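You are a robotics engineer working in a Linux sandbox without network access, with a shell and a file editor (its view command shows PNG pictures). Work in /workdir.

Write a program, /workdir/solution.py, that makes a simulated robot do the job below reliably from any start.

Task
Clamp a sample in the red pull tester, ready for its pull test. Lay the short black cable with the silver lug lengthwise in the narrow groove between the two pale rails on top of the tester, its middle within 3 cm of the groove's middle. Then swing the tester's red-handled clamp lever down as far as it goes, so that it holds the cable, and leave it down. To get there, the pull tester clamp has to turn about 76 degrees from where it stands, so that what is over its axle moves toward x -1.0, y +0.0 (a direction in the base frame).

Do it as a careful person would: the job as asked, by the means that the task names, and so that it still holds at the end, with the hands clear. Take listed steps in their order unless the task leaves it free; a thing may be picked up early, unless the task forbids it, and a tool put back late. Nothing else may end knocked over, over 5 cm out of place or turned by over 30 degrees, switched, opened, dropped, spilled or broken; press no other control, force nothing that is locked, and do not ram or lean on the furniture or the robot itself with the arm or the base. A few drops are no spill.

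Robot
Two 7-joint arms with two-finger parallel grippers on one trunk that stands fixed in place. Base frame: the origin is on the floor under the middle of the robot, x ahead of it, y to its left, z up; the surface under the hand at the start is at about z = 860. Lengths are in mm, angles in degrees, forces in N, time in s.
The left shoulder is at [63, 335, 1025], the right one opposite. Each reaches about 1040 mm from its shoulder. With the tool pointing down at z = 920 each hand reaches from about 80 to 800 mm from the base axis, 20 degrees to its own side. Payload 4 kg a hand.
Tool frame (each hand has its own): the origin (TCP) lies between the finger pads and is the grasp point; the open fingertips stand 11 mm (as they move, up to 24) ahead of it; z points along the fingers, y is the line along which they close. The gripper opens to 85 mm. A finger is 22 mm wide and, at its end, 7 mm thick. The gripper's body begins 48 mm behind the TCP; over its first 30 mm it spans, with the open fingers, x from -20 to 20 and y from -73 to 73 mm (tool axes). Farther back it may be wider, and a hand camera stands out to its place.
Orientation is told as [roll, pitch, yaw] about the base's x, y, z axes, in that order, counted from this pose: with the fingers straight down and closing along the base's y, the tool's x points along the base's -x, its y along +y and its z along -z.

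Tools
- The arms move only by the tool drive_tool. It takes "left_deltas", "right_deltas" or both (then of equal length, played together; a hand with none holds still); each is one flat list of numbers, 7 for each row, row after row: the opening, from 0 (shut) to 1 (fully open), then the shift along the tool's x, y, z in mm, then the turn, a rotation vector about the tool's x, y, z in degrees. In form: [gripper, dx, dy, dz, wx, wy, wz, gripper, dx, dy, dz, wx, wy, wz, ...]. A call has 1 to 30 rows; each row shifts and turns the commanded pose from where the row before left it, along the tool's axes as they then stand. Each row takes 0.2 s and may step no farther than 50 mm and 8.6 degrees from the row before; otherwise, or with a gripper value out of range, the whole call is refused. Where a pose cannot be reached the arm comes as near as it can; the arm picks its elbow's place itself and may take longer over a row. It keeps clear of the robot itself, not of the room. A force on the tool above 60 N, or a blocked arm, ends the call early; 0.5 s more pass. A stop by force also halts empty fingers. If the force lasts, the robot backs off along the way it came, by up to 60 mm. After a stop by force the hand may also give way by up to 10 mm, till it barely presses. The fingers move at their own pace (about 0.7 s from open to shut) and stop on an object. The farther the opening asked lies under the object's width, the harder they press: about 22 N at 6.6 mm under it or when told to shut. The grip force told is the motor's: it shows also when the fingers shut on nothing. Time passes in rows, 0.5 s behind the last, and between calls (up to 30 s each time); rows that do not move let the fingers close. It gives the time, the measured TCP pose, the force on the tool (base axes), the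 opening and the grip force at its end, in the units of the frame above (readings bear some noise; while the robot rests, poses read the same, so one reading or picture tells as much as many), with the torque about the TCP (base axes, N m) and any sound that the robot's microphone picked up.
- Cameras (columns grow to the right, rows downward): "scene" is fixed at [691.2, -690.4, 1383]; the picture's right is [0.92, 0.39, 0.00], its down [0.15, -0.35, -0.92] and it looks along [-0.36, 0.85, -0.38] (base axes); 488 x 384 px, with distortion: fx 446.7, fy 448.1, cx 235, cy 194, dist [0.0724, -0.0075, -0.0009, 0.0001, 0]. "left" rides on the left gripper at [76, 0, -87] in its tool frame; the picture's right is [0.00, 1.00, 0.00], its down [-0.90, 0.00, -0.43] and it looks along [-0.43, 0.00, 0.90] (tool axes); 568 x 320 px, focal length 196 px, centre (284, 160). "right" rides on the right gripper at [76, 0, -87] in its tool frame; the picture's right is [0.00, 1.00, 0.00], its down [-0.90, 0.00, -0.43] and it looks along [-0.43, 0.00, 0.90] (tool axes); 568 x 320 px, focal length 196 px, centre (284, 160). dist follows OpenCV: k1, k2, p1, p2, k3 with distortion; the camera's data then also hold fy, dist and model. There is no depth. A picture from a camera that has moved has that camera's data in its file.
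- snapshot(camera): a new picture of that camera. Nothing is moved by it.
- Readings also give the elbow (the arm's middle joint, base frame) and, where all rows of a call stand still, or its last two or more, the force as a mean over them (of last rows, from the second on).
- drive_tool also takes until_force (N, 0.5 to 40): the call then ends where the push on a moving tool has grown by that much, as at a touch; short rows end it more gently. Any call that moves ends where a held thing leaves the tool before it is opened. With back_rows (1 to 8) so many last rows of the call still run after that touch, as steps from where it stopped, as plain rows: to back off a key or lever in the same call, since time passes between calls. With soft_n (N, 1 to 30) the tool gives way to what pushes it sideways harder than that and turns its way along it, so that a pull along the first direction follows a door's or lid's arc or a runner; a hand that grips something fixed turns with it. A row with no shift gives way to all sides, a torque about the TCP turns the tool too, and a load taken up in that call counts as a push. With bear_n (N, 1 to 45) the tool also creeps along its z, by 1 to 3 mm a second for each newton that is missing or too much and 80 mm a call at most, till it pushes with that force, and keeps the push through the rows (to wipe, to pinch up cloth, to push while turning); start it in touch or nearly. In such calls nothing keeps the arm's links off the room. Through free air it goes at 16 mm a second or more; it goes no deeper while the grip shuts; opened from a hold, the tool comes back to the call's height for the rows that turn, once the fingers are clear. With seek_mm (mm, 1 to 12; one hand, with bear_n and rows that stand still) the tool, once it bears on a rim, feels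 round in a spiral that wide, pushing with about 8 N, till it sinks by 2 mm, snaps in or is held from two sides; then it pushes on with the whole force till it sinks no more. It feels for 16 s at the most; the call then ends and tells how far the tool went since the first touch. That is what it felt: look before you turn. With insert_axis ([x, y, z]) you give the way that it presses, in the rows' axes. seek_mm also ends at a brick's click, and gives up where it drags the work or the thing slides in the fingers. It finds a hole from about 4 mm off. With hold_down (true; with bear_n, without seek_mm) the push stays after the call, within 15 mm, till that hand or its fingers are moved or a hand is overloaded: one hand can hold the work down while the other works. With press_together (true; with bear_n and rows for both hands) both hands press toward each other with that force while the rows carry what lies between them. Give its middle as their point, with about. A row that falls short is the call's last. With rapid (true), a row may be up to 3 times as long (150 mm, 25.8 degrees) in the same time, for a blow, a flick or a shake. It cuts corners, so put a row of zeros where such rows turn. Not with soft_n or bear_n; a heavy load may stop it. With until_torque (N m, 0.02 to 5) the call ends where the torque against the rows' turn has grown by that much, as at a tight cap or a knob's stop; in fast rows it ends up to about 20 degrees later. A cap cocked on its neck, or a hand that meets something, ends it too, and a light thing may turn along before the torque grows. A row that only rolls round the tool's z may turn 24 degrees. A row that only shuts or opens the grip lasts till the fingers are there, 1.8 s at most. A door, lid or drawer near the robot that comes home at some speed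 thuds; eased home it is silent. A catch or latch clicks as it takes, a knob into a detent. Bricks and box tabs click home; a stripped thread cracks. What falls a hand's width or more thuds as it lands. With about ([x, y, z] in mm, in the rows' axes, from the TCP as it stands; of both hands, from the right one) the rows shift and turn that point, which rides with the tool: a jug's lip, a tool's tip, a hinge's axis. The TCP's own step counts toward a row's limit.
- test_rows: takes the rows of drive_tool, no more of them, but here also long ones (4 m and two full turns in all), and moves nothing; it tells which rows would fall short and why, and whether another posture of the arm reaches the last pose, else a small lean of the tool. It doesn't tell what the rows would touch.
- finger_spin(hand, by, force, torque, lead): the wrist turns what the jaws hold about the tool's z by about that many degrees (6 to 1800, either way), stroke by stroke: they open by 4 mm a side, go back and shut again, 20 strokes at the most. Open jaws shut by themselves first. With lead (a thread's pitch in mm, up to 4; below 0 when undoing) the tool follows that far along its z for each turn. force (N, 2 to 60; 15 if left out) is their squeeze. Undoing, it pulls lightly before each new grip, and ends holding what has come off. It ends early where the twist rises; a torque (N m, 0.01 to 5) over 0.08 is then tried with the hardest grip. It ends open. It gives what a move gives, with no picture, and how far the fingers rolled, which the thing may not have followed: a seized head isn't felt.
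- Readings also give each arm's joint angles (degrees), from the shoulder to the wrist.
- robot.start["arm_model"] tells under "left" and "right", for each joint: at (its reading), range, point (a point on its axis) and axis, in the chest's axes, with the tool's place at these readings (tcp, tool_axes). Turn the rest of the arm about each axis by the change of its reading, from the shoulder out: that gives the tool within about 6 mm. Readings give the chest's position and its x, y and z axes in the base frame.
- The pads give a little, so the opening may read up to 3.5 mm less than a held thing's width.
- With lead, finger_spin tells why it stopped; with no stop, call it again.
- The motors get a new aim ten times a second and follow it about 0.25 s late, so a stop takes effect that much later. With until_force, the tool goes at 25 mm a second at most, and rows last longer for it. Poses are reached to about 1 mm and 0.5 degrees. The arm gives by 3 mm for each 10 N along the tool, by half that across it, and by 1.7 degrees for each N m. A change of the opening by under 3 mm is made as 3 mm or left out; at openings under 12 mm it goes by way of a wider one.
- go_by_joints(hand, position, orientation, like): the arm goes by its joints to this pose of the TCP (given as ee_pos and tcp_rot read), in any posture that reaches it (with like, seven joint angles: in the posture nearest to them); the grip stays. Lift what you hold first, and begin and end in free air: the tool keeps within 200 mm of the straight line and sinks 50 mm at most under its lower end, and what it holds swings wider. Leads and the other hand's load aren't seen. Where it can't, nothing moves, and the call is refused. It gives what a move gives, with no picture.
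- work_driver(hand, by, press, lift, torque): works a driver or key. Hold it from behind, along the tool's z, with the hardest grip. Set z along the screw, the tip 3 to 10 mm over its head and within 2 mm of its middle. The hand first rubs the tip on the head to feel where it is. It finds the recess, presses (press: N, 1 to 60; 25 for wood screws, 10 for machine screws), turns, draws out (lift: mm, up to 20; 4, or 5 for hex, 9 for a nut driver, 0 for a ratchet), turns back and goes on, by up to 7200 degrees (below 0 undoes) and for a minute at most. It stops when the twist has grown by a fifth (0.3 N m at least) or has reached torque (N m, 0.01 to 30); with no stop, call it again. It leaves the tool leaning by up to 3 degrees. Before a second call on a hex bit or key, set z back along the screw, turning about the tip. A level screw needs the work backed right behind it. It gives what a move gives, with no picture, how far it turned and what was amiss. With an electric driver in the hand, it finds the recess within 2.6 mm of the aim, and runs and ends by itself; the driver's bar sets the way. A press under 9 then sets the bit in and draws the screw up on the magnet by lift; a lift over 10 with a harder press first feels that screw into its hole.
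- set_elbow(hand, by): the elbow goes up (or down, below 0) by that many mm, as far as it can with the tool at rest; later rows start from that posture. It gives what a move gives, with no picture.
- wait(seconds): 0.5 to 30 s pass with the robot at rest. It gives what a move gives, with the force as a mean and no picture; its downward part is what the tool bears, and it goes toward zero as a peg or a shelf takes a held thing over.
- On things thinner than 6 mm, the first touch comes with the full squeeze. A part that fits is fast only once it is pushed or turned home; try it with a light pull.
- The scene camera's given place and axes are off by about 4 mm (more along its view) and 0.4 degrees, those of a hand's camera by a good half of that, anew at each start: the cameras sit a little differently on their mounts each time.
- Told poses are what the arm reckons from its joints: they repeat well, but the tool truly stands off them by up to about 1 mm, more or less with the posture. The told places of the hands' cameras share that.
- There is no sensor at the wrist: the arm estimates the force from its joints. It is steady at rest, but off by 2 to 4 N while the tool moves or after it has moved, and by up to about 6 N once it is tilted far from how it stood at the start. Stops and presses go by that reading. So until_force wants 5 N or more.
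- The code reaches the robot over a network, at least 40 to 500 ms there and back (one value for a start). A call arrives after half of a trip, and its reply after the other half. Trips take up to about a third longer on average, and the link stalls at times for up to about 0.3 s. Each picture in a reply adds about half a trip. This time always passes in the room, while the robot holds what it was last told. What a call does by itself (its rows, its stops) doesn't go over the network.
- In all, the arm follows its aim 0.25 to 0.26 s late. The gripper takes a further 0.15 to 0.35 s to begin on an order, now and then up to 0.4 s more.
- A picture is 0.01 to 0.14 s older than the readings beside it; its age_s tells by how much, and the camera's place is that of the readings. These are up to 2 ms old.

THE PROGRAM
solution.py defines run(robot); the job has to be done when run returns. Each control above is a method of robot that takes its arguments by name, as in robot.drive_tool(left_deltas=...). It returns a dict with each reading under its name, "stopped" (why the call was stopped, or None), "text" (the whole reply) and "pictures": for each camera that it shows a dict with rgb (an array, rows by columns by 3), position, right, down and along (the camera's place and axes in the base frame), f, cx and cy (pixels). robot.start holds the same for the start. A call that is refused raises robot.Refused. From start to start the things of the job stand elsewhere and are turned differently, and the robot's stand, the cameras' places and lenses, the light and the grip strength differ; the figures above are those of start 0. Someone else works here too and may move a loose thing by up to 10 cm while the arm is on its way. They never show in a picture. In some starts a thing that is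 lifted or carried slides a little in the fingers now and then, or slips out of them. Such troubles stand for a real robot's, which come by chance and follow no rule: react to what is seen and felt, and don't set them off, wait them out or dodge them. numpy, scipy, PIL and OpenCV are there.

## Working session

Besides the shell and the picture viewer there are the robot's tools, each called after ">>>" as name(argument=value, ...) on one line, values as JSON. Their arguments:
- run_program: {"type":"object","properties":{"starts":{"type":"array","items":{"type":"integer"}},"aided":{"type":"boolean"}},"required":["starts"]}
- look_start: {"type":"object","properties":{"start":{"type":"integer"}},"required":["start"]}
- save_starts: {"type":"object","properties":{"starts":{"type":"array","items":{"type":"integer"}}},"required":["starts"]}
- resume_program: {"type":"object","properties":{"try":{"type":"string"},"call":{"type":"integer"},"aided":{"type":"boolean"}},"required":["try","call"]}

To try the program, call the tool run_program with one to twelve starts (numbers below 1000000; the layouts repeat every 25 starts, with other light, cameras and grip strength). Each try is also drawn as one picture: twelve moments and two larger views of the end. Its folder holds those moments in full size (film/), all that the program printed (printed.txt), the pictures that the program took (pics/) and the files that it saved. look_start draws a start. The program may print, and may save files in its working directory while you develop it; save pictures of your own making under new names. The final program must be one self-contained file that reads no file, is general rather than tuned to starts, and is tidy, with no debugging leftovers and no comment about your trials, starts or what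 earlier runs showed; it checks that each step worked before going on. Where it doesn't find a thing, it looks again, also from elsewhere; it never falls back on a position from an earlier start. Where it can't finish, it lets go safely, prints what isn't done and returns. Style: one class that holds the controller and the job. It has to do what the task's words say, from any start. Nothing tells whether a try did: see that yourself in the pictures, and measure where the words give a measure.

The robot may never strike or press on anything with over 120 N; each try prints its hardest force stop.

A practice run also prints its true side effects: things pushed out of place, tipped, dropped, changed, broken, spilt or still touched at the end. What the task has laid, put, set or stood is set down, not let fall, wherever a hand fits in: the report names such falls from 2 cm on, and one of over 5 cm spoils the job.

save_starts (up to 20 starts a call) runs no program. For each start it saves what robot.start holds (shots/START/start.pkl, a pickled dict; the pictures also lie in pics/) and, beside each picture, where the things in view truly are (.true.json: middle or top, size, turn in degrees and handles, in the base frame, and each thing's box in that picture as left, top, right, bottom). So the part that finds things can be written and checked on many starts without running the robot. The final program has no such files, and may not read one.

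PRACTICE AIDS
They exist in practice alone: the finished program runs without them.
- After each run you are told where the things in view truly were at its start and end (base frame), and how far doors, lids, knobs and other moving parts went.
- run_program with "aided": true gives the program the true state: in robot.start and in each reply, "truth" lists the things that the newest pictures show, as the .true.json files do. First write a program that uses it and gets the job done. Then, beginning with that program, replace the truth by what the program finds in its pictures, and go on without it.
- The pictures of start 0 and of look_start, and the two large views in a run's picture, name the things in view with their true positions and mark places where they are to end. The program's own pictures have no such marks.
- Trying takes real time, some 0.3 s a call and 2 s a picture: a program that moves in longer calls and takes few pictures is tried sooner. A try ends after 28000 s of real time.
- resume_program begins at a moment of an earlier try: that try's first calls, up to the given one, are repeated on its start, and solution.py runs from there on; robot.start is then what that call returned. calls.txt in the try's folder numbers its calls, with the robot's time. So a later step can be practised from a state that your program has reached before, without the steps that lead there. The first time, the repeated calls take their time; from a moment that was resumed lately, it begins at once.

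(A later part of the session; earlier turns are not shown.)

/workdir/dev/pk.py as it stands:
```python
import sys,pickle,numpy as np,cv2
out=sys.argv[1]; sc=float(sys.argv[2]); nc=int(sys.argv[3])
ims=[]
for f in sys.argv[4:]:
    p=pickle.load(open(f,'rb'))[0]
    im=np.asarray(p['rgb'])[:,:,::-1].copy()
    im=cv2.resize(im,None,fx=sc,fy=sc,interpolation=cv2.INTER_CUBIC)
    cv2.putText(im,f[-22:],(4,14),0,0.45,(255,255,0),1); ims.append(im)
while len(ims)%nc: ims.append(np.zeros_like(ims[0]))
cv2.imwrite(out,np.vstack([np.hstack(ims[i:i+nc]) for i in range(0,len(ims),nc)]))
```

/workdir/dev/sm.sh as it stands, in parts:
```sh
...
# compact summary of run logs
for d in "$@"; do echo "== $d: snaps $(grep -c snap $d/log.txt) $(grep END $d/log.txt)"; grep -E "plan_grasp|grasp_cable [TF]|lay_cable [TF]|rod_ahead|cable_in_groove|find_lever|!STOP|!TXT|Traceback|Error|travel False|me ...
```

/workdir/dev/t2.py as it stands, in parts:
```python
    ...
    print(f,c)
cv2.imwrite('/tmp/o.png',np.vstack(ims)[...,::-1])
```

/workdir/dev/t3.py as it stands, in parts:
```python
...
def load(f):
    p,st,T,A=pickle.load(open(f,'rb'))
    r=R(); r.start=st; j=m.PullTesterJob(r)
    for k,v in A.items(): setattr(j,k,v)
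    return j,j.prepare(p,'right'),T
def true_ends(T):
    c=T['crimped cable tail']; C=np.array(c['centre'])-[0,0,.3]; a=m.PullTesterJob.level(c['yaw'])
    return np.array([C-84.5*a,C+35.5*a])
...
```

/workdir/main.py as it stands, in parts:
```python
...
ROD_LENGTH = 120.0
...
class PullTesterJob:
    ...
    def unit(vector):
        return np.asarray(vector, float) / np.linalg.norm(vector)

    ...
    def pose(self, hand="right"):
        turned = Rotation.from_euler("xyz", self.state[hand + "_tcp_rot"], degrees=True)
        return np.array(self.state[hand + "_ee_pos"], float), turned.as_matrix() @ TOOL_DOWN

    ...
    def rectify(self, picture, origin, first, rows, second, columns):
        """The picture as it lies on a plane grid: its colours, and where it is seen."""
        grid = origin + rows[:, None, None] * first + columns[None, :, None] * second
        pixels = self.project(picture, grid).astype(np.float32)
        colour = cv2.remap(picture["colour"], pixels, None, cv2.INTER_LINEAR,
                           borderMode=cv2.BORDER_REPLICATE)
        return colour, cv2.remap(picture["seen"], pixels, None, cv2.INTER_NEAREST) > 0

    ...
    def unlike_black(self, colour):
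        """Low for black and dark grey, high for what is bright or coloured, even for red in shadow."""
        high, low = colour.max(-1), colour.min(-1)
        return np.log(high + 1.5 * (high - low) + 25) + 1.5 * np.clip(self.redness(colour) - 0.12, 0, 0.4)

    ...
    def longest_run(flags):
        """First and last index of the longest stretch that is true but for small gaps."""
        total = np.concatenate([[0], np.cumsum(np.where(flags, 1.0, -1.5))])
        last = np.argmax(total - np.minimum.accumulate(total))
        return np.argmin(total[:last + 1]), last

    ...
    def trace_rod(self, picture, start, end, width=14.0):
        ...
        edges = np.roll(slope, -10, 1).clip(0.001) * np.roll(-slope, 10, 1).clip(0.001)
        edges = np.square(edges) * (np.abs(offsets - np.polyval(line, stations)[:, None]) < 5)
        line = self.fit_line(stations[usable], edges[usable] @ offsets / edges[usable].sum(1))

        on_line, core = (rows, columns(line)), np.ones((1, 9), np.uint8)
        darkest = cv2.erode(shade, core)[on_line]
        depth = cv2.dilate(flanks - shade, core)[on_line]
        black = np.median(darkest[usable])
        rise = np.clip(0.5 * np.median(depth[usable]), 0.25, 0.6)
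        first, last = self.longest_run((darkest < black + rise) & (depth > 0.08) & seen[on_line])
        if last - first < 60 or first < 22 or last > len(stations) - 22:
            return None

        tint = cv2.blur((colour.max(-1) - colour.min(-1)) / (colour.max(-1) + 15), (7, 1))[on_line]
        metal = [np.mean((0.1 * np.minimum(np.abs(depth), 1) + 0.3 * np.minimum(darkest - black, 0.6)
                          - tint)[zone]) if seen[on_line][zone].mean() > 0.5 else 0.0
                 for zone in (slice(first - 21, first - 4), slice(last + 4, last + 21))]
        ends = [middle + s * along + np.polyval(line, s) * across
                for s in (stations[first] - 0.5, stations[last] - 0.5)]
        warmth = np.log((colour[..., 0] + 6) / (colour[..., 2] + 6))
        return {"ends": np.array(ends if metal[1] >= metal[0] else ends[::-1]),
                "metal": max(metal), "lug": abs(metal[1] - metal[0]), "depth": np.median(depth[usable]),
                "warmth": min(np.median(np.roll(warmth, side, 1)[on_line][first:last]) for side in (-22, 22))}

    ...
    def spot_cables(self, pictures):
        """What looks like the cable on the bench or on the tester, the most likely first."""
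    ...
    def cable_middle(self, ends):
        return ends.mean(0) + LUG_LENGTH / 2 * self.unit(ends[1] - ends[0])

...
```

>>> run_program(starts=[66,67], aided=true)

```text
start 66: the program ran to its end; ended at 147 s after 97 calls; force stops 0; side effects: none; picture: runs/014_start66/film.png
truly, at the start (base frame, mm): crimped cable tail middle [433.0, -171.0, 865.0], turned 90.0 degrees; pull tester groove top [650.0, -60.0, 940.0], turned -90.0 degrees; pull tester clamp middle [684.0, -10.0, 1037.0], turned to 80.0 degrees (shut 0.0, open 80.0); bag of cable ties middle [481.0, 99.0, 866.0]; pull tester zero button middle [574.0, -110.0, 912.0], slid to -0.0 (shut 0.0, open 4.0); pull tester wheel middle [658.0, -256.0, 990.0], turned to 0.0 degrees (shut 0.0, open 360.0); stripped cable tail middle [465.0, -380.0, 868.0], turned -90.0 degrees; hot air dial middle [540.0, 325.0, 891.0], turned to -0.0 degrees (shut 0.0, open 120.0); stripped cable tail middle [490.0, -380.0, 868.0], turned -90.0 degrees; stripped tail tray middle [490.0, -380.0, 872.0], turned -180.0 degrees; length of yellow wire middle [448.0, 352.0, 862.0]; sleeved cable tail middle [429.0, 366.0, 865.0], turned -94.0 degrees; stripped cable tail middle [515.0, -380.0, 868.0], turned -90.0 degrees
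truly, at the end (base frame, mm): 
truly, parts that move: pull tester clamp turns from 0 (shut) to 80 (open) degrees: 80 at the start, 80 to 80 on the way, 80 at the end; pull tester zero button slides from 0 (shut) to 4 (open) mm: -0 at the start, -0 to -0 on the way, -0 at the end; pull tester wheel turns from 0 (shut) to 360 (open) degrees: 0 at the start, 0 to 0 on the way, 0 at the end; hot air dial turns from 0 (shut) to 120 (open) degrees: -0 at the start, -0 to -0 on the way, -0 at the end; wiring bench first drawer slides from 0 (shut) to 360 (open) mm: 0 at the start, 0 to 0 on the way, 0 at the end; crimp press ram slides from 0 (shut) to 44 (open) mm: -0 at the start, -0 to -0 on the way, -0 at the end
Not done: the cable is not seen lying in the groove.
Not done: the clamp lever is not seen all the way down.

start 67: the program ran to its end; ended at 92 s after 74 calls; force stops 0; side effects: none; picture: runs/014_start67/film.png
truly, at the start (base frame, mm): crimped cable tail middle [487.0, -109.0, 865.0], turned 90.0 degrees; pull tester groove top [650.0, -60.0, 940.0], turned -90.0 degrees; pull tester clamp middle [684.0, -10.0, 1037.0], turned to 80.0 degrees (shut 0.0, open 80.0); bag of cable ties middle [481.0, 100.0, 866.0]; pull tester zero button middle [574.0, -110.0, 912.0], slid to -0.0 (shut 0.0, open 4.0); pull tester wheel middle [658.0, -256.0, 990.0], turned to 0.0 degrees (shut 0.0, open 360.0); stripped cable tail middle [465.0, -380.0, 868.0], turned -90.0 degrees; hot air dial middle [539.0, 325.0, 891.0], turned to -0.0 degrees (shut 0.0, open 120.0); stripped cable tail middle [490.0, -380.0, 868.0], turned -90.0 degrees; stripped tail tray middle [490.0, -380.0, 872.0], turned -180.0 degrees; length of yellow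 wire middle [448.0, 352.0, 862.0]; stripped cable tail middle [515.0, -380.0, 868.0], turned -90.0 degrees; sleeved cable tail middle [429.0, 366.0, 865.0], turned -94.0 degrees
truly, at the end (base frame, mm): crimped cable tail middle [610.0, -74.0, 945.0], turned 85.0 degrees; pull tester groove top [650.0, -60.0, 940.0], turned -90.0 degrees; pull tester clamp middle [684.0, -10.0, 1037.0], turned to 80.0 degrees (shut 0.0, open 80.0); pull tester zero button middle [574.0, -110.0, 912.0], slid to -0.0 (shut 0.0, open 4.0); pull tester wheel middle [658.0, -256.0, 990.0], turned to 0.0 degrees (shut 0.0, open 360.0); bag of cable ties middle [481.0, 100.0, 866.0]; stripped cable tail middle [490.0, -380.0, 868.0], turned -90.0 degrees; stripped cable tail middle [465.0, -380.0, 868.0], turned -90.0 degrees; stripped cable tail middle [515.0, -380.0, 868.0], turned -90.0 degrees; sleeved cable tail middle [429.0, 366.0, 865.0], turned -94.0 degrees; stripped tail tray middle [490.0, -380.0, 872.0], turned -180.0 degrees; wiring bench first drawer middle [531.0, -50.0, 735.0], slid to 0.0 (shut 0.0, open 360.0); length of yellow wire middle [448.0, 352.0, 862.0]
truly, parts that move: pull tester clamp turns from 0 (shut) to 80 (open) degrees: 80 at the start, 80 to 80 on the way, 80 at the end; pull tester zero button slides from 0 (shut) to 4 (open) mm: -0 at the start, -0 to -0 on the way, -0 at the end; pull tester wheel turns from 0 (shut) to 360 (open) degrees: 0 at the start, 0 to 0 on the way, 0 at the end; hot air dial turns from 0 (shut) to 120 (open) degrees: -0 at the start, -0 to -0 on the way, -0 at the end; wiring bench first drawer slides from 0 (shut) to 360 (open) mm: 0 at the start, 0 to 0 on the way, 0 at the end
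Not done: the cable is not seen lying in the groove.
Not done: the clamp lever is not seen all the way down.
```

```bash
cd /workdir && for s in 66 67; do echo == $s; grep -E "DROP|TRUE|plan_|cable_in_groove|between|grasp_cable|drag_cable|touch|!|find_cable [\[N]|^ *p " runs/014_start$s/log.txt | sed -E 's/ +/ /g; s/snap ([0-9]+) call.*TRUE/s\1/' | awk '{k=$0; sub(/^ *s[0-9]+/,"",k); if(k!=last) print; last=k}' | cut -c1-130 | sed -n '4,60p'; done
```

```text
== 66
 > grasp_cable t 17.2
 s6 [433.0, -171.0, 865.0] 90.0 0 80.0
 < touch True [433.9, -181.8, 884.3] F[-0.8, 1.2, 0.1] w18.0
 < grasp_cable True 
 !DROP at 21 -3 yaw -7
 s7 [681.0, -54.0, 945.0] 95.0 175 80.0
 < cable_in_groove False 
 s8 [681.0, -54.0, 945.0] 95.0 175 80.0
 < find_cable [ 691.8 -105.4 945.1 666.1 17.4 945.6] 
 < plan_grasp None 
 < between_rails False 
 s24 [681.0, -54.0, 945.0] 95.0 175 80.0
 < cable_in_groove False 
 < plan_drag (([667. -69. 985.], []), [10.1 0. 0. ]) 
 > drag_cable t 81.4
 p [23.4 -7.6 33.1] [0.6, 0.1, -2.6]
 < touch True [673.7, -68.5, 973.1] F[0.6, 0.1, -2.6] w0.0
 p [29.8 -7.4 32.5] [-16.6, -2.9, 8.8]
 p [ 1.6 -7.5 96. ] [-0.4, 1.3, -1.2]
 < drag_cable None 
 s25 [690.0, -53.0, 945.0] 100.0 180 80.0
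 < cable_in_groove False 
 s26 [690.0, -53.0, 945.0] 100.0 180 80.0
 < find_cable None 
 s31 [690.0, -53.0, 945.0] 100.0 180 80.0
 < cable_in_groove False 
== 67
 > grasp_cable t 14.8
 s6 [487.0, -109.0, 865.0] 90.0 0 80.0
 < touch True [487.6, -120.0, 884.2] F[0.5, -0.7, 2.1] w18.0
 < grasp_cable True 
 !DROP at -40 -22 yaw -5
 s7 [610.0, -74.0, 945.0] 85.0 0 80.0
 < cable_in_groove False 
 s8 [610.0, -74.0, 945.0] 85.0 0 80.0
 < find_cable None 
 s31 [610.0, -74.0, 945.0] 85.0 0 80.0
 < cable_in_groove False 
```

```bash
cd /workdir && sed -n '33,110p' runs/014_start67/log.txt | sed -E 's/ +/ /g; s/TRUE.*//' | cut -c1-200; python3 dev/pk.py /tmp/m.png 1.0 3 runs/014_start67/s{07,08,09,10,11,12}.pkl runs/014_start66/s{07,08,09,25,26,27}.pkl
```

```text
 < set_opening None [602.5, -81.6, 1000.2] F[-1.6, 0.6, -0.5] w18.0
 snap 7 call 25 [629.8, -65.0, 1039.6] [19.9, 0.0, -89.7] J7 61.9 
 < cable_in_groove False 
 > find_cable t 32.8
 < spot_cables ({ends:[ 602.6 -160.4 944.5 612.4 -37.8 944.5], metal:0.02, lug:0.41, depth:1.55, warmth:0.82, score:0.78}) 
 > measure_cable t 32.8
 snap 8 call 27 [539.2, -82.4, 1025.0] [19.9, 1.7, -94.3] J7 50.7 
 < trace_rod {ends:[ 603.4 -158.9 944.9 617.1 8.5 945.1], metal:-0.35, lug:0.08, depth:1.32, warmth:1.01} 
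 < spot_cables ({ends:[565.3 36. 944.5 567.2 -50.6 944.5], metal:0.10, lug:0.10, depth:0.78, warmth:0.55, score:0.41}) 
 snap 9 call 29 [611.0, -88.5, 1051.3] [19.8, 1.7, -94.4] J7 58.1 
 < trace_rod {ends:[ 602.7 -158.9 944.5 612.5 -36.3 944.5], metal:0.12, lug:0.52, depth:1.47, warmth:0.82} 
 < triangulate None 
 snap 10 call 31 [539.3, -80.3, 1025.1] [20.0, 1.7, -94.3] J7 49.9 
 < trace_rod {ends:[ 603.3 -158.4 944.8 617. 9. 945. ], metal:-0.36, lug:0.08, depth:1.35, warmth:1.00} 
 < spot_cables ({ends:[565.6 38. 944.5 566. -49.5 944.5], metal:0.10, lug:0.10, depth:0.75, warmth:0.54, score:0.40}) 
 snap 11 call 33 [610.7, -86.6, 1050.7] [19.9, 1.7, -94.4] J7 58.4 
 < trace_rod {ends:[ 602.8 -159.4 944.5 612.7 -36.8 944.5], metal:0.13, lug:0.52, depth:1.47, warmth:0.83} 
 < triangulate None 
 snap 12 call 35 [539.2, -80.3, 1025.7] [20.0, 1.7, -94.3] J7 50.6 
 < trace_rod {ends:[ 603.3 -158.9 944.8 617. 8.5 944.9], metal:-0.36, lug:0.08, depth:1.34, warmth:0.99} 
 < spot_cables ({ends:[565. 37.9 944.5 567. -49.6 944.5], metal:0.10, lug:0.10, depth:0.75, warmth:0.54, score:0.40}) 
 snap 13 call 37 [610.7, -87.2, 1051.7] [19.9, 1.7, -94.3] J7 58.0 
 < trace_rod {ends:[ 602.6 -158.9 944.5 612.6 -36.3 944.5], metal:0.11, lug:0.51, depth:1.48, warmth:0.82} 
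 < triangulate None 
 < measure_cable None 
 snap 14 call 39 [459.9, -119.8, 1140.0] [0.1, 0.1, -24.9] J7 126.3 
 < spot_cables ({ends:[ 634.2 -161.6 944.5 633.8 -73.5 944.5], metal:0.00, lug:0.49, depth:0.73, warmth:1.07, score:0.20}, {ends:[ 662.7 -163.5 944.5 662.1 -85.8 944.5], metal:0.00, lug:0.46, depth:0.
 snap 15 call 41 [459.7, -339.1, 1141.0] [0.1, 0.1, -24.9] J7 157.1 
 < spot_cables ({ends:[ 601. -156.2 944.5 611.3 -30.1 944.5], metal:0.13, lug:0.57, depth:1.34, warmth:1.03, score:0.89}, {ends:[ 601.1 -156.3 944.5 611.3 -30.2 944.5], metal:0.14, lug:0.57, depth:1.3
 > measure_cable t 50.4
 snap 16 call 43 [538.0, -75.1, 1024.9] [20.0, 1.6, -94.4] J7 52.8 
 < trace_rod {ends:[ 602.9 -157.8 945.7 616.4 8.6 945.7], metal:-0.36, lug:0.07, depth:1.34, warmth:1.01} 
 < spot_cables ({ends:[602.7 -85.4 944.5 639.9 32.9 944.5], metal:0.00, lug:0.35, depth:1.11, warmth:0.91, score:0.73}, {ends:[565.5 43. 944.5 566. -49.5 944.5], metal:0.10, lug:0.10, depth:0.73, warm
 snap 17 call 45 [609.2, -81.6, 1051.1] [19.9, 1.6, -94.4] J7 60.1 
 < trace_rod {ends:[ 602.9 -158.8 944.8 612.6 -36.2 944.8], metal:0.11, lug:0.50, depth:1.47, warmth:0.83} 
 < triangulate None 
 snap 18 call 47 [539.0, -79.9, 1025.2] [20.1, 1.5, -94.4] J7 52.7 
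 < trace_rod {ends:[ 603.2 -159.4 945. 616.9 9.1 945.2], metal:-0.35, lug:0.08, depth:1.34, warmth:1.00} 
 < spot_cables ({ends:[565.2 38. 944.5 566.6 -50.5 944.5], metal:0.10, lug:0.10, depth:0.77, warmth:0.54, score:0.43}) 
 snap 19 call 49 [611.1, -86.5, 1052.0] [19.9, 1.6, -94.4] J7 61.1 
 < trace_rod {ends:[ 602.9 -158.3 944.8 612.7 -36.7 944.8], metal:0.12, lug:0.52, depth:1.48, warmth:0.82} 
 < triangulate None 
 snap 20 call 51 [538.9, -80.0, 1025.7] [20.0, 1.6, -94.4] J7 53.1 
 < trace_rod {ends:[ 603.3 -158.9 945. 617. 8.6 945.2], metal:-0.35, lug:0.08, depth:1.34, warmth:1.01} 
 < spot_cables ({ends:[565.2 38. 944.5 566.9 -49.6 944.5], metal:0.10, lug:0.10, depth:0.77, warmth:0.55, score:0.42}) 
 snap 21 call 53 [611.0, -86.4, 1051.2] [19.9, 1.6, -94.5] J7 60.5 
 < trace_rod {ends:[ 602.9 -158.8 944.8 612.7 -36.2 944.8], metal:0.13, lug:0.52, depth:1.48, warmth:0.81} 
 < triangulate None 
 < measure_cable None 
 snap 22 call 55 [528.8, -99.3, 1130.6] [8.7, -18.2, -26.4] J7 121.6 
 < spot_cables () 
 snap 23 call 57 [379.1, -119.8, 1100.3] [0.1, -0.1, -24.8] J7 122.0 
 < spot_cables ({ends:[ 637.1 -216.2 944.5 634.8 -86.5 944.5], metal:0.00, lug:0.46, depth:0.72, warmth:0.77, score:0.55}, {ends:[ 664.5 -161.1 944.5 663.1 -85.5 944.5], metal:0.00, lug:0.00, depth:0.
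 > measure_cable t 68.9
 snap 24 call 59 [566.2, -138.0, 1025.6] [20.1, -0.2, -89.2] J7 66.8 
 < trace_rod None 
 < spot_cables ({ends:[ 603.2 -157.3 944.5 613.5 -34.4 944.5], metal:0.10, lug:0.53, depth:1.31, warmth:1.02, score:0.94}, {ends:[ 603.2 -157.4 944.5 613.4 -34.7 944.5], metal:0.09, lug:0.52, depth:1.
 snap 25 call 61 [637.3, -137.1, 1052.0] [20.1, -0.2, -89.1] J7 73.2 
 < trace_rod None 
 < spot_cables ({ends:[ 603. -157.5 944.5 611.9 -35.7 944.5], metal:0.14, lug:0.48, depth:1.50, warmth:0.74, score:0.97}, {ends:[ 636.9 -164.4 944.5 635.7 -16.4 944.5], metal:0.00, lug:0.50, depth:0.7
 < triangulate [ 603.1 -157.4 944.5 612.7 -35. 944.5] 
 snap 26 call 63 [538.9, -79.0, 1025.0] [20.1, 1.3, -94.2] J7 52.7 
 < trace_rod {ends:[ 603.5 -158.9 944.8 617. 8.5 945.1], metal:-0.36, lug:0.08, depth:1.35, warmth:1.01} 
 < spot_cables ({ends:[565.5 38. 944.5 566.2 -49.5 944.5], metal:0.10, lug:0.10, depth:0.72, warmth:0.55, score:0.38}) 
 snap 27 call 65 [611.3, -84.8, 1050.5] [19.9, 1.3, -94.2] J7 60.2 
 < trace_rod {ends:[ 602.8 -159.9 944.5 612.8 -36.3 944.5], metal:0.11, lug:0.50, depth:1.47, warmth:0.83} 
 < triangulate None 
 snap 28 call 67 [539.2, -81.3, 1024.9] [20.1, 1.4, -94.2] J7 53.3 
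 < trace_rod {ends:[ 603.2 -158.4 944.7 616.9 9. 944.8], metal:-0.35, lug:0.08, depth:1.35, warmth:1.00} 
 < spot_cables ({ends:[565.4 37. 944.5 565.7 -49.5 944.5], metal:0.10, lug:0.10, depth:0.72, warmth:0.54, score:0.36}) 
 snap 29 call 69 [610.7, -87.4, 1051.2] [20.0, 1.4, -94.3] J7 60.7 
 < trace_rod {ends:[ 602.7 -159.4 944.5 612.7 -36.8 944.5], metal:0.12, lug:0.51, depth:1.48, warmth:0.83} 
 < triangulate None 
 < measure_cable None 
 snap 30 call 71 [528.3, 0.8, 1170.5] [13.7, -27.1, -28.1] J7 107.7 
 < spot_cables () 
 < find_cable None 
 snap 31 call 73 [629.1, -64.1, 1040.1] [19.9, -0.1, -89.7] J7 64.2 
```

View /tmp/m.png

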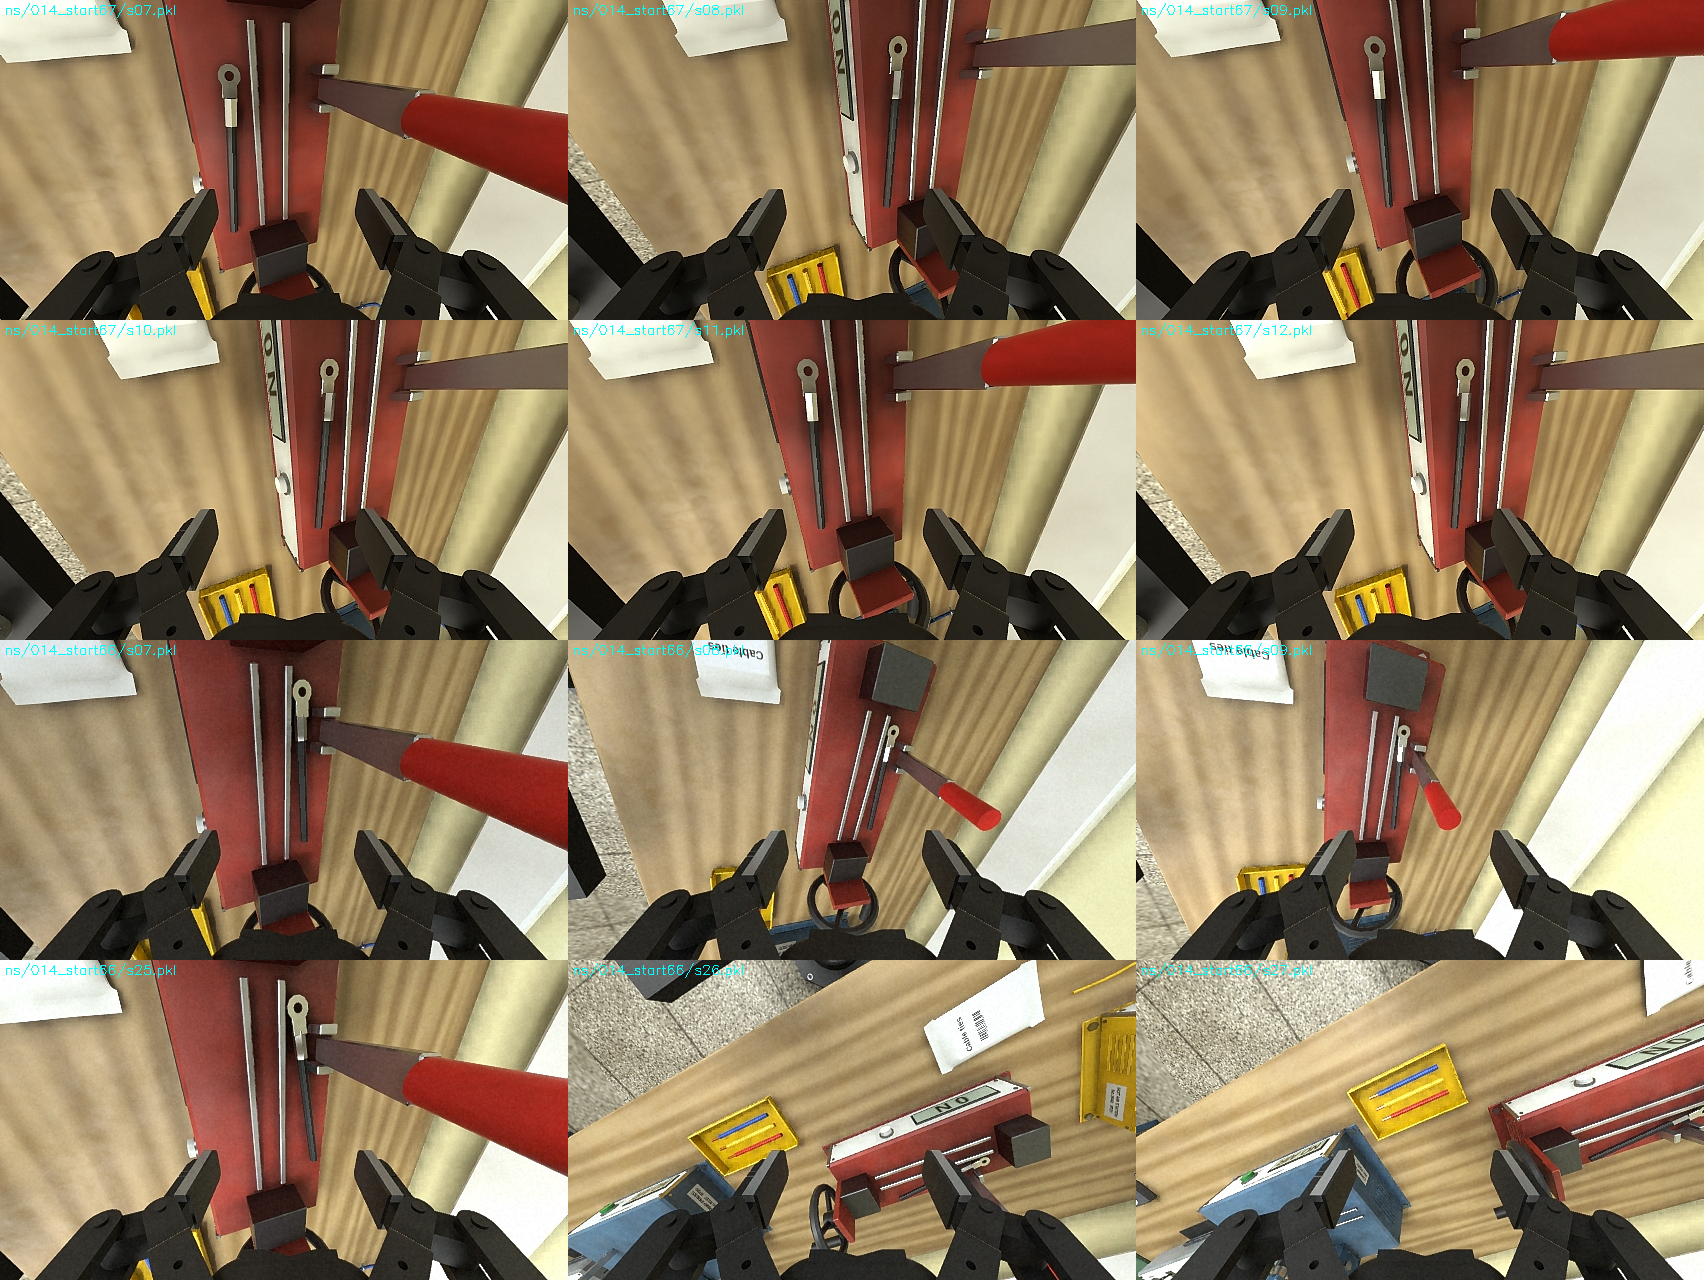

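```bash
cd /workdir && cat dev/t3.py; cat dev/t5.py; cat > dev/t7.py <<'EOF'
import sys; sys.path.insert(0,'dev')
from t6 import *
import matplotlib
EOF
python3 dev/t7.py 2>&1 | tail -1; ls runs/*/s*.pkl | wc -l
```

```text
import sys,pickle,numpy as np,importlib.util,glob
np.set_printoptions(precision=1,suppress=True,linewidth=200)
sp=importlib.util.spec_from_file_location('m','main.py'); m=importlib.util.module_from_spec(sp); sp.loader.exec_module(m)
class R: pass
def load(f):
    p,st,T,A=pickle.load(open(f,'rb'))
    r=R(); r.start=st; j=m.PullTesterJob(r)
    for k,v in A.items(): setattr(j,k,v)
    return j,j.prepare(p,'right'),T
def true_ends(T):
    c=T['crimped cable tail']; C=np.array(c['centre'])-[0,0,.3]; a=m.PullTesterJob.level(c['yaw'])
    return np.array([C-84.5*a,C+35.5*a])
if __name__=='__main__':
  for f in sys.argv[1:]:
    j,p,T=load(f)
    if 'crimped cable tail' not in T: continue
    e=true_ends(T)
    out=[]
    for d in(-4,0,4):
        rod=j.trace_rod(p,*(e+[d,0,0]))
        out.append(None if rod is None else (np.array([j.on_level(p,x,e[0,2]) for x in rod['ends']])-e)[:,:2].T.ravel())
    print(f[-22:],e.mean(0),np.round(p['position']-e.mean(0)),*out)
# spot + trace over saved pictures
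import sys; sys.path.insert(0,'dev')
from t3 import *
from multiprocessing import Pool
def one(f):
    j,p,T=load(f)
    if 'crimped cable tail' not in T or j.origin is None: return None
    e=true_ends(T); c=T['crimped cable tail']; C=np.array(c['centre'])
    if j.opening==0 and np.linalg.norm(j.pose()[0]-C)<70: return None
    uv=j.project(p,e[0]+np.linspace(-.05,1.3,12)[:,None]*(e[1]-e[0]))
    ok=(uv[:,0]>0)&(uv[:,0]<567)&(uv[:,1]>0)&(uv[:,1]<319)
    vis=np.mean([o and p['seen'][int(v),int(u)] for o,(u,v) in zip(ok,uv)])
    rod=j.trace_rod(p,*(e+[2,5,0]))
    t='--'
    if rod is not None:
        d=(np.array([j.on_level(p,x,e[0,2]) for x in rod['ends']])-e)
        t=f"{d[:,:2].T.ravel()} m{rod['metal']:.2f} l{rod['lug']:.2f} d{rod['depth']:.2f}"
    fs=j.spot_cables([p]); g=[x for x in fs if np.linalg.norm(j.cable_middle(x['ends'])-C)<18]; b=[x for x in fs if np.linalg.norm(j.cable_middle(x['ends'])-C)>=18]
    return f"{f[5:-4]} vis{vis:.1f} {np.round(p['position']-C)} {t} | {g[0]['score'] if g else 0:.2f} / "+(f"{b[0]['score']:.2f} {np.round(j.to_tester(b[0]['ends'].mean(0)))}" if b else '')
if __name__=='__main__':
    with Pool(8) as P:
        for r in P.map(one,sys.argv[1:]):
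            if r: print(r)
ModuleNotFoundError: No module named 'matplotlib'
577
```

```bash
cd /workdir && cat > dev/t7.py <<'EOF'
# rectified strips along the true cable with the profiles
import sys; sys.path.insert(0,'dev')
from t3 import *
import cv2
ims=[]
for f in sys.argv[1:]:
    j,p,T=load(f); e=true_ends(T)
    mid=e.mean(0); al=j.unit(e[1]-e[0]); ac=j.unit(np.cross(al,mid-p['position']))
    st=np.arange(-100,130,1.0); of=np.arange(-26,26.1,.5)
    c,seen=j.rectify(p,mid,al,st,ac,of)
    sh=cv2.blur(j.unlike_black(c),(9,3))
    im=cv2.resize(np.uint8(np.clip(c*1.3,0,255)).transpose(1,0,2)[...,::-1],None,fx=4,fy=2)
    g=np.full((130,im.shape[1],3),255,np.uint8)
    k=len(of)//2
    for prof,col in((sh[:,k-4:k+5].min(1),(0,0,0)),(sh[:,k],(255,0,0)),(j.unlike_black(c)[:,k-8:k+9].max(1),(0,160,0)),(np.minimum(sh[:,k-18],sh[:,k+18]),(0,0,255))):
        cv2.polylines(g,[np.int32(np.c_[np.arange(len(st))*4,130-(prof-3.5)*50])],False,col,1)
    for v in(4,4.5,5,5.5): cv2.line(g,(0,int(130-(v-3.5)*50)),(30,int(130-(v-3.5)*50)),(0,0,0))
    cv2.putText(g,f[-22:],(40,14),0,0.45,(0,0,0),1)
    ims.append(np.vstack([im,g]))
while len(ims)%2: ims.append(ims[0]*0)
cv2.imwrite('/tmp/o.png',np.vstack([np.hstack(ims[i:i+2]) for i in range(0,len(ims),2)]))
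EOF
python3 dev/t7.py runs/014_start67/s{08,09}.pkl runs/014_start66/s{07,08,09,25}.pkl
```

```text
(no output)
```

View /tmp/o.png

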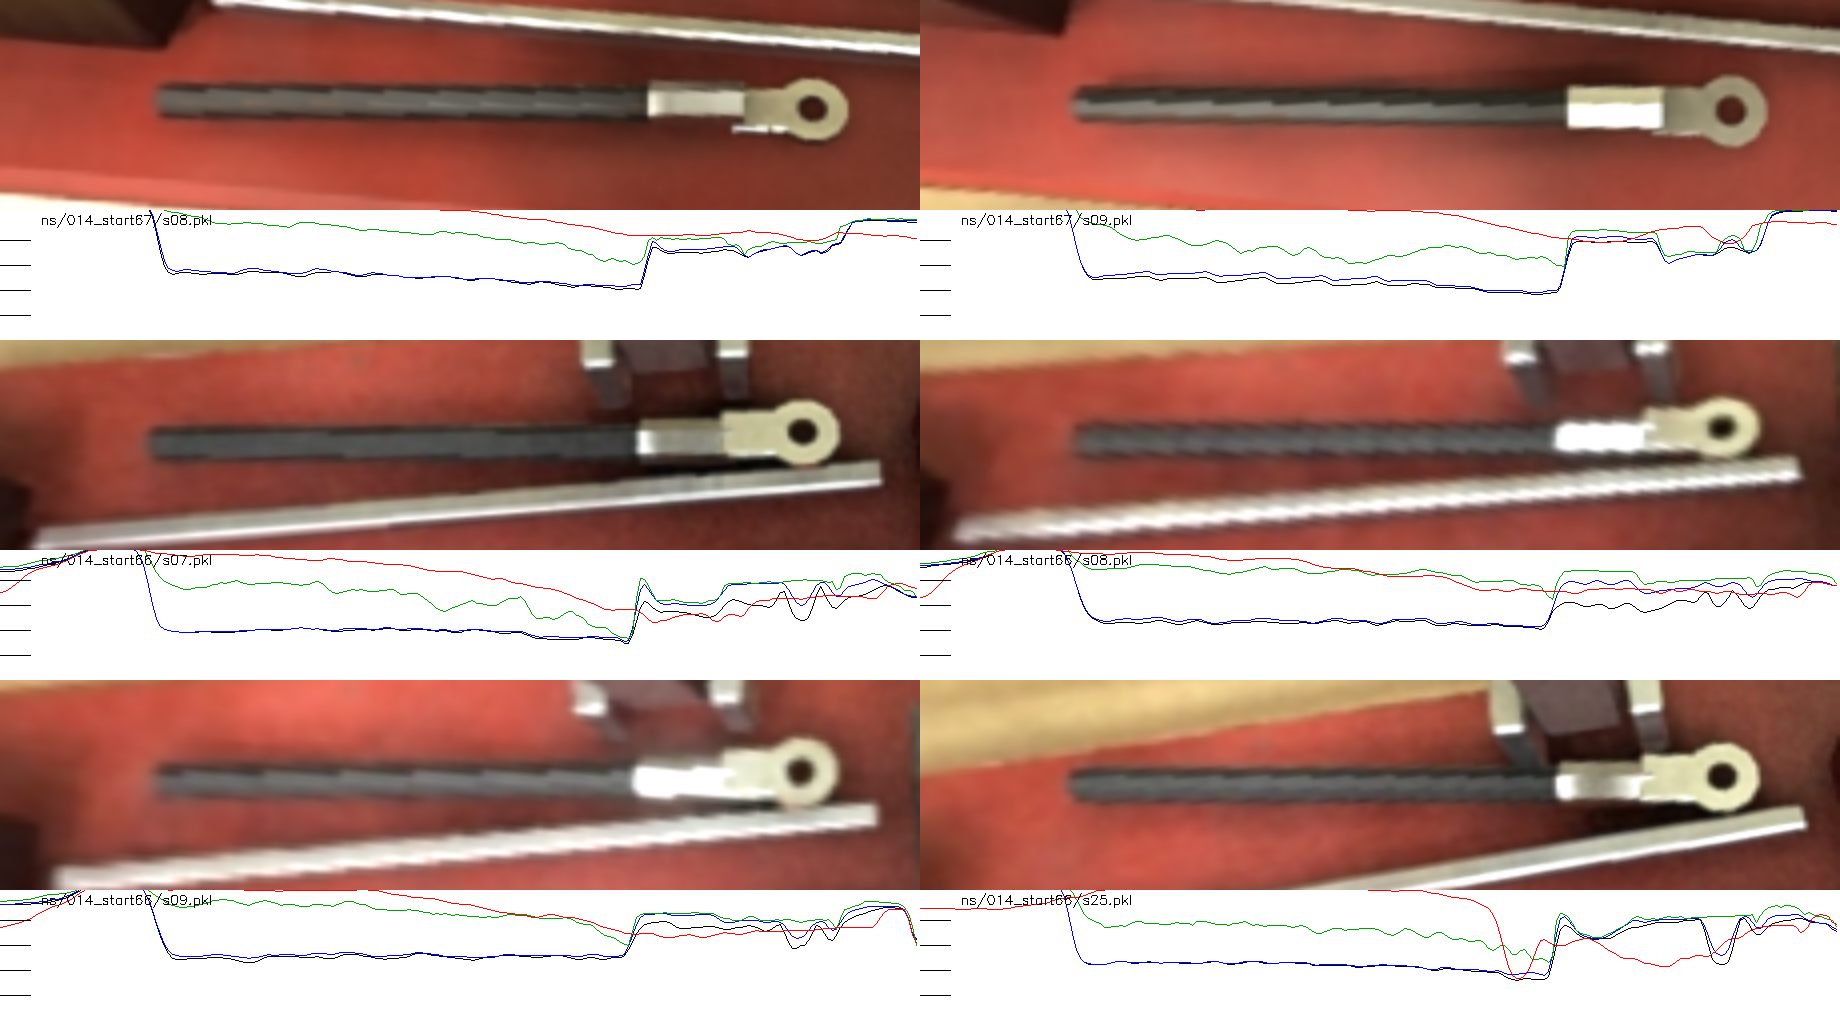

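```bash
cd /workdir && cp main.py dev/main_v4.py && (python3 dev/t5.py $(ls runs/01[0-4]_*/s*.pkl) > /tmp/before.txt; wc -l /tmp/before.txt) && python3 - <<'EOF'
s=open('main.py').read()
old='''        rise = np.clip(0.5 * np.median(depth[usable]), 0.25, 0.6)
        first, last = self.longest_run((darkest < black + rise) & (depth > 0.08) & seen[on_line])
'''
new='''        for rise in np.clip(0.5 * np.median(depth[usable]), 0.25, 0.6) * np.array([1.0, 0.7, 0.5]):
            dark = (darkest < black + rise) & ((depth > 0.08) | (darkest < black - 0.05))
            first, last = self.longest_run(dark & seen[on_line])
            if last - first < ROD_LENGTH + 12:
                break
'''
assert old in s
s=s.replace(old,new)
open('main.py','w').write(s)
EOF
python3 dev/t5.py $(ls runs/01[0-4]_*/s*.pkl) > /tmp/after.txt; diff /tmp/before.txt /tmp/after.txt | grep -c '^>'; head -3 /tmp/after.txt; nproc
```

```text
440 /tmp/before.txt
150
010_start10/s02 vis1.0 [-32. 180. 283.] [ 1.   1.  -6.4 -5.4] m0.14 l0.53 d0.87 | 0.97 / 0.61 [-73.  73.   5.]
010_start10/s03 vis0.2 [ 59. 176. 242.] -- | 0.00 / 
010_start10/s04 vis1.0 [-33. -65. 185.] [0.3 0.2 2.5 5.3] m0.13 l0.39 d1.00 | 0.95 / 
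2
```

```bash
cd /workdir && cat > dev/cmp.py <<'EOF'
import sys,re,numpy as np
def rd(f):
    o={}
    for l in open(f):
        m=re.match(r'(\S+) vis(\S+) \[(.*?)\] (--|\[(.*?)\].*?) \| (\S+) / ?(\S*)',l)
        if not m: continue
        e=np.array(m[5].split(),float) if m[5] else None
        o[m[1]]=(float(m[2]),e,float(m[6]),float(m[7] or 0),l.strip())
    return o
a,b=rd(sys.argv[1]),rd(sys.argv[2])
def ok(e):
    if e is None: return False
    return np.abs(e).max()<9 or (abs(e[2]-169)<10 and abs(e[3]+71)<10)
for n,o in(('before',a),('after',b)):
    v=[x for x in o.values() if x[0]>=1]
    print(n,len(v),'trace ok',sum(ok(x[1]) for x in v),'spot>0.3',sum(x[2]>.3 for x in v),'true top',sum(x[2]>max(x[3],.3) for x in v),'false>0.3',sum(x[3]>.3 for x in o.values()),'false>0.6',sum(x[3]>.6 for x in o.values()))
for k in a:
    if a[k][0]>=1 and (ok(a[k][1]) and not ok(b[k][1]) or (a[k][2]>max(a[k][3],.3))>(b[k][2]>max(b[k][3],.3))): print('A',a[k][4]); print('B',b[k][4])
if len(sys.argv)>3:
  for k,x in b.items():
    if x[0]>=1 and (not ok(x[1]) or x[2]<=max(x[3],.3)) and re.search(sys.argv[3],k): print(x[4])
EOF
python3 dev/cmp.py /tmp/before.txt /tmp/after.txt '^014' | cut -c1-170
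```

```text
before 369 trace ok 319 spot>0.3 333 true top 314 false>0.3 173 false>0.6 91
after 369 trace ok 347 spot>0.3 359 true top 329 false>0.3 196 false>0.6 110
A 010_start10/s08 vis1.0 [-94.  63. 166.] [ 1.9  2.3 -6.4 -2.5] m0.11 l0.45 d1.06 | 0.91 / 0.60 [ 7. -1.  5.]
B 010_start10/s08 vis1.0 [-94.  63. 166.] [ 1.9  2.3 -6.4 -2.5] m0.11 l0.45 d1.06 | 0.91 / 0.92 [8. 6. 5.]
A 010_start26/s35 vis1.0 [ -1. -99. 155.] [-0.4 -1.1  2.5  8.5] m0.01 l0.25 d0.73 | 0.60 / 0.40 [ 17. -49.   4.]
B 010_start26/s35 vis1.0 [ -1. -99. 155.] [-0.4 -1.1  2.5  8.5] m0.01 l0.25 d0.73 | 0.60 / 0.66 [ 17. -61.   4.]
A 012_start56/s03 vis1.0 [137. 102. 257.] [ 1.6  1.6 -2.6 -1.5] m0.04 l0.04 d1.11 | 0.60 /
B 012_start56/s03 vis1.0 [137. 102. 257.] [ 1.6  1.6 -2.6 -1.5] m0.04 l0.04 d1.11 | 0.60 / 0.84 [15. 44.  5.]
A 013_start67/s14 vis1.0 [-58.  71. 174.] [ 0.2 -0.7 -0.   1.7] m-0.03 l0.32 d1.35 | 0.68 /
B 013_start67/s14 vis1.0 [-58.  71. 174.] [ 0.2 -0.7 -0.   1.7] m-0.03 l0.32 d1.35 | 0.68 / 0.75 [ 8. -2.  4.]
A 013_start67/s33 vis1.0 [-59.  70. 175.] [ 0.1 -0.4 -1.   1.6] m-0.02 l0.33 d1.35 | 0.69 /
B 013_start67/s33 vis1.0 [-59.  70. 175.] [ 0.1 -0.4 -1.   1.6] m-0.02 l0.33 d1.35 | 0.69 / 0.72 [ 7. -7.  4.]
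A 013_start67/s38 vis1.0 [-58.  70. 174.] [ 0.1 -0.5  0.   1.6] m-0.03 l0.32 d1.36 | 0.68 /
B 013_start67/s38 vis1.0 [-58.  70. 174.] [ 0.1 -0.5  0.   1.6] m-0.03 l0.32 d1.36 | 0.68 / 0.79 [ 8. -3.  4.]
014_start66/s07 vis1.0 [-84.  64. 176.] [ 0.5  0.6 -1.9 -0.5] m0.04 l0.43 d1.26 | 0.84 / 0.87 [27. 21.  4.]
014_start66/s10 vis1.0 [-145.   60.  127.] [ 0.7 -0.5 -1.5 23.4] m-0.00 l0.37 d1.08 | 0.40 / 0.99 [31. 16.  4.]
014_start66/s11 vis1.0 [-82.  67. 170.] [ 0.8  0.9 -2.9 -1.5] m0.02 l0.42 d1.37 | 0.83 / 0.88 [28. 19.  4.]
014_start66/s12 vis1.0 [-145.   60.  127.] [ 0.9 -0.5 -1.6 23.4] m0.00 l0.38 d1.07 | 0.37 / 1.00 [31. 14.  4.]
014_start66/s13 vis1.0 [-83.  67. 170.] [ 0.6  1.  -0.9 -0.5] m0.03 l0.42 d1.33 | 0.62 / 0.98 [29. 17.  4.]
014_start66/s14 vis1.0 [-145.   60.  127.] [ 0.9 -0.3 -1.6 22.4] m0.00 l0.37 d1.06 | 0.41 / 0.99 [31. 17.  4.]
014_start66/s15 vis1.0 [-83.  67. 170.] [ 0.5  1.  -1.9 -1.5] m0.01 l0.41 d1.37 | 0.81 / 0.96 [29. 18.  4.]
014_start66/s18 vis1.0 [-144.   60.  127.] [ 1.  -0.4 -1.6 23.4] m0.00 l0.37 d1.07 | 0.37 / 0.98 [31. 15.  4.]
014_start66/s21 vis1.0 [-289. -258.  282.] [ 2.6  3.5  4.7 18. ] m0.03 l0.25 d0.90 | 0.00 / 0.91 [33. 14.  4.]
```

```bash
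cd /workdir && python3 - <<'EOF'
s=open('main.py').read()
old='''        return {"ends": np.array(ends if metal[1] >= metal[0] else ends[::-1]),
'''
new='''        centre = shade[on_line]
        steps = [centre[end + 2 * out:end + 8 * out:out].mean() - centre[end - 3 * out:end - 9 * out:-out].mean()
                 for end, out in ((first, -1), (last, 1))]
        return {"ends": np.array(ends if metal[1] >= metal[0] else ends[::-1]), "step": min(steps),
                "spread": np.percentile(centre[first:last], 90) - black,
'''
assert old in s
open('/tmp/main_x.py','w').write(s.replace(old,new))
EOF
cat > dev/t8.py <<'EOF'
import sys; sys.path.insert(0,'dev')
import t3,importlib.util,pickle,numpy as np
sp=importlib.util.spec_from_file_location('m','/tmp/main_x.py'); m=importlib.util.module_from_spec(sp); sp.loader.exec_module(m); t3.m=m
from t3 import load,true_ends
from multiprocessing import Pool
def one(f):
    j,p,T=load(f)
    if 'crimped cable tail' not in T or j.origin is None: return []
    c=T['crimped cable tail']; C=np.array(c['centre'])
    if j.opening==0 and np.linalg.norm(j.pose()[0]-C)<70: return []
    o=[]
    for x in j.spot_cables([p]):
        d=np.linalg.norm(j.cable_middle(x['ends'])-C)
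        o.append((f,d,x['score'],x['step'],x['spread'],x['depth'],x['metal'],np.linalg.norm(p['position']-x['ends'].mean(0)),x['ends'][0,2]))
    return o
with Pool(2) as P: r=sum(P.map(one,sys.argv[1:]),[])
pickle.dump(r,open('/tmp/feat.pkl','wb'))
EOF
python3 dev/t8.py $(ls runs/01[0-4]_*/s*.pkl); python3 - <<'EOF'
import pickle,numpy as np
np.set_printoptions(precision=2,suppress=True)
r=pickle.load(open('/tmp/feat.pkl','rb'))
A=np.array([x[1:] for x in r]); 
for n,m in(('true',A[:,0]<10),('false',(A[:,0]>18)&(A[:,1]>.3))):
  for nn,mm in(('near',A[:,6]<260),('far',A[:,6]>=260)):
    B=A[m&mm]; print(n,nn,len(B))
    for k,name in((1,'score'),(2,'step'),(3,'spread')): print('  ',name,np.percentile(B[:,k],[1,5,25,50,75,95,99]))
EOF
```

```text
true near 548
   score [0.23 0.45 0.65 0.79 0.92 0.98 0.99]
   step [0.01 0.15 0.72 0.85 0.95 1.05 1.1 ]
   spread [0.04 0.06 0.12 0.18 0.22 0.41 0.69]
true far 138
   score [0.29 0.39 0.56 0.71 0.89 0.98 0.99]
   step [-0.11  0.14  0.57  0.71  0.83  0.96  1.04]
   spread [0.04 0.04 0.08 0.12 0.2  0.34 0.58]
false near 242
   score [0.31 0.34 0.47 0.59 0.72 0.92 0.98]
   step [-0.2  -0.09 -0.    0.07  0.22  0.35  0.48]
   spread [0.04 0.09 0.18 0.41 0.53 0.69 0.82]
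false far 72
   score [0.3  0.31 0.34 0.44 0.57 0.88 0.92]
   step [-0.05 -0.04 -0.02  0.01  0.18  0.9   0.96]
   spread [0.03 0.04 0.08 0.21 0.35 0.54 0.6 ]
```

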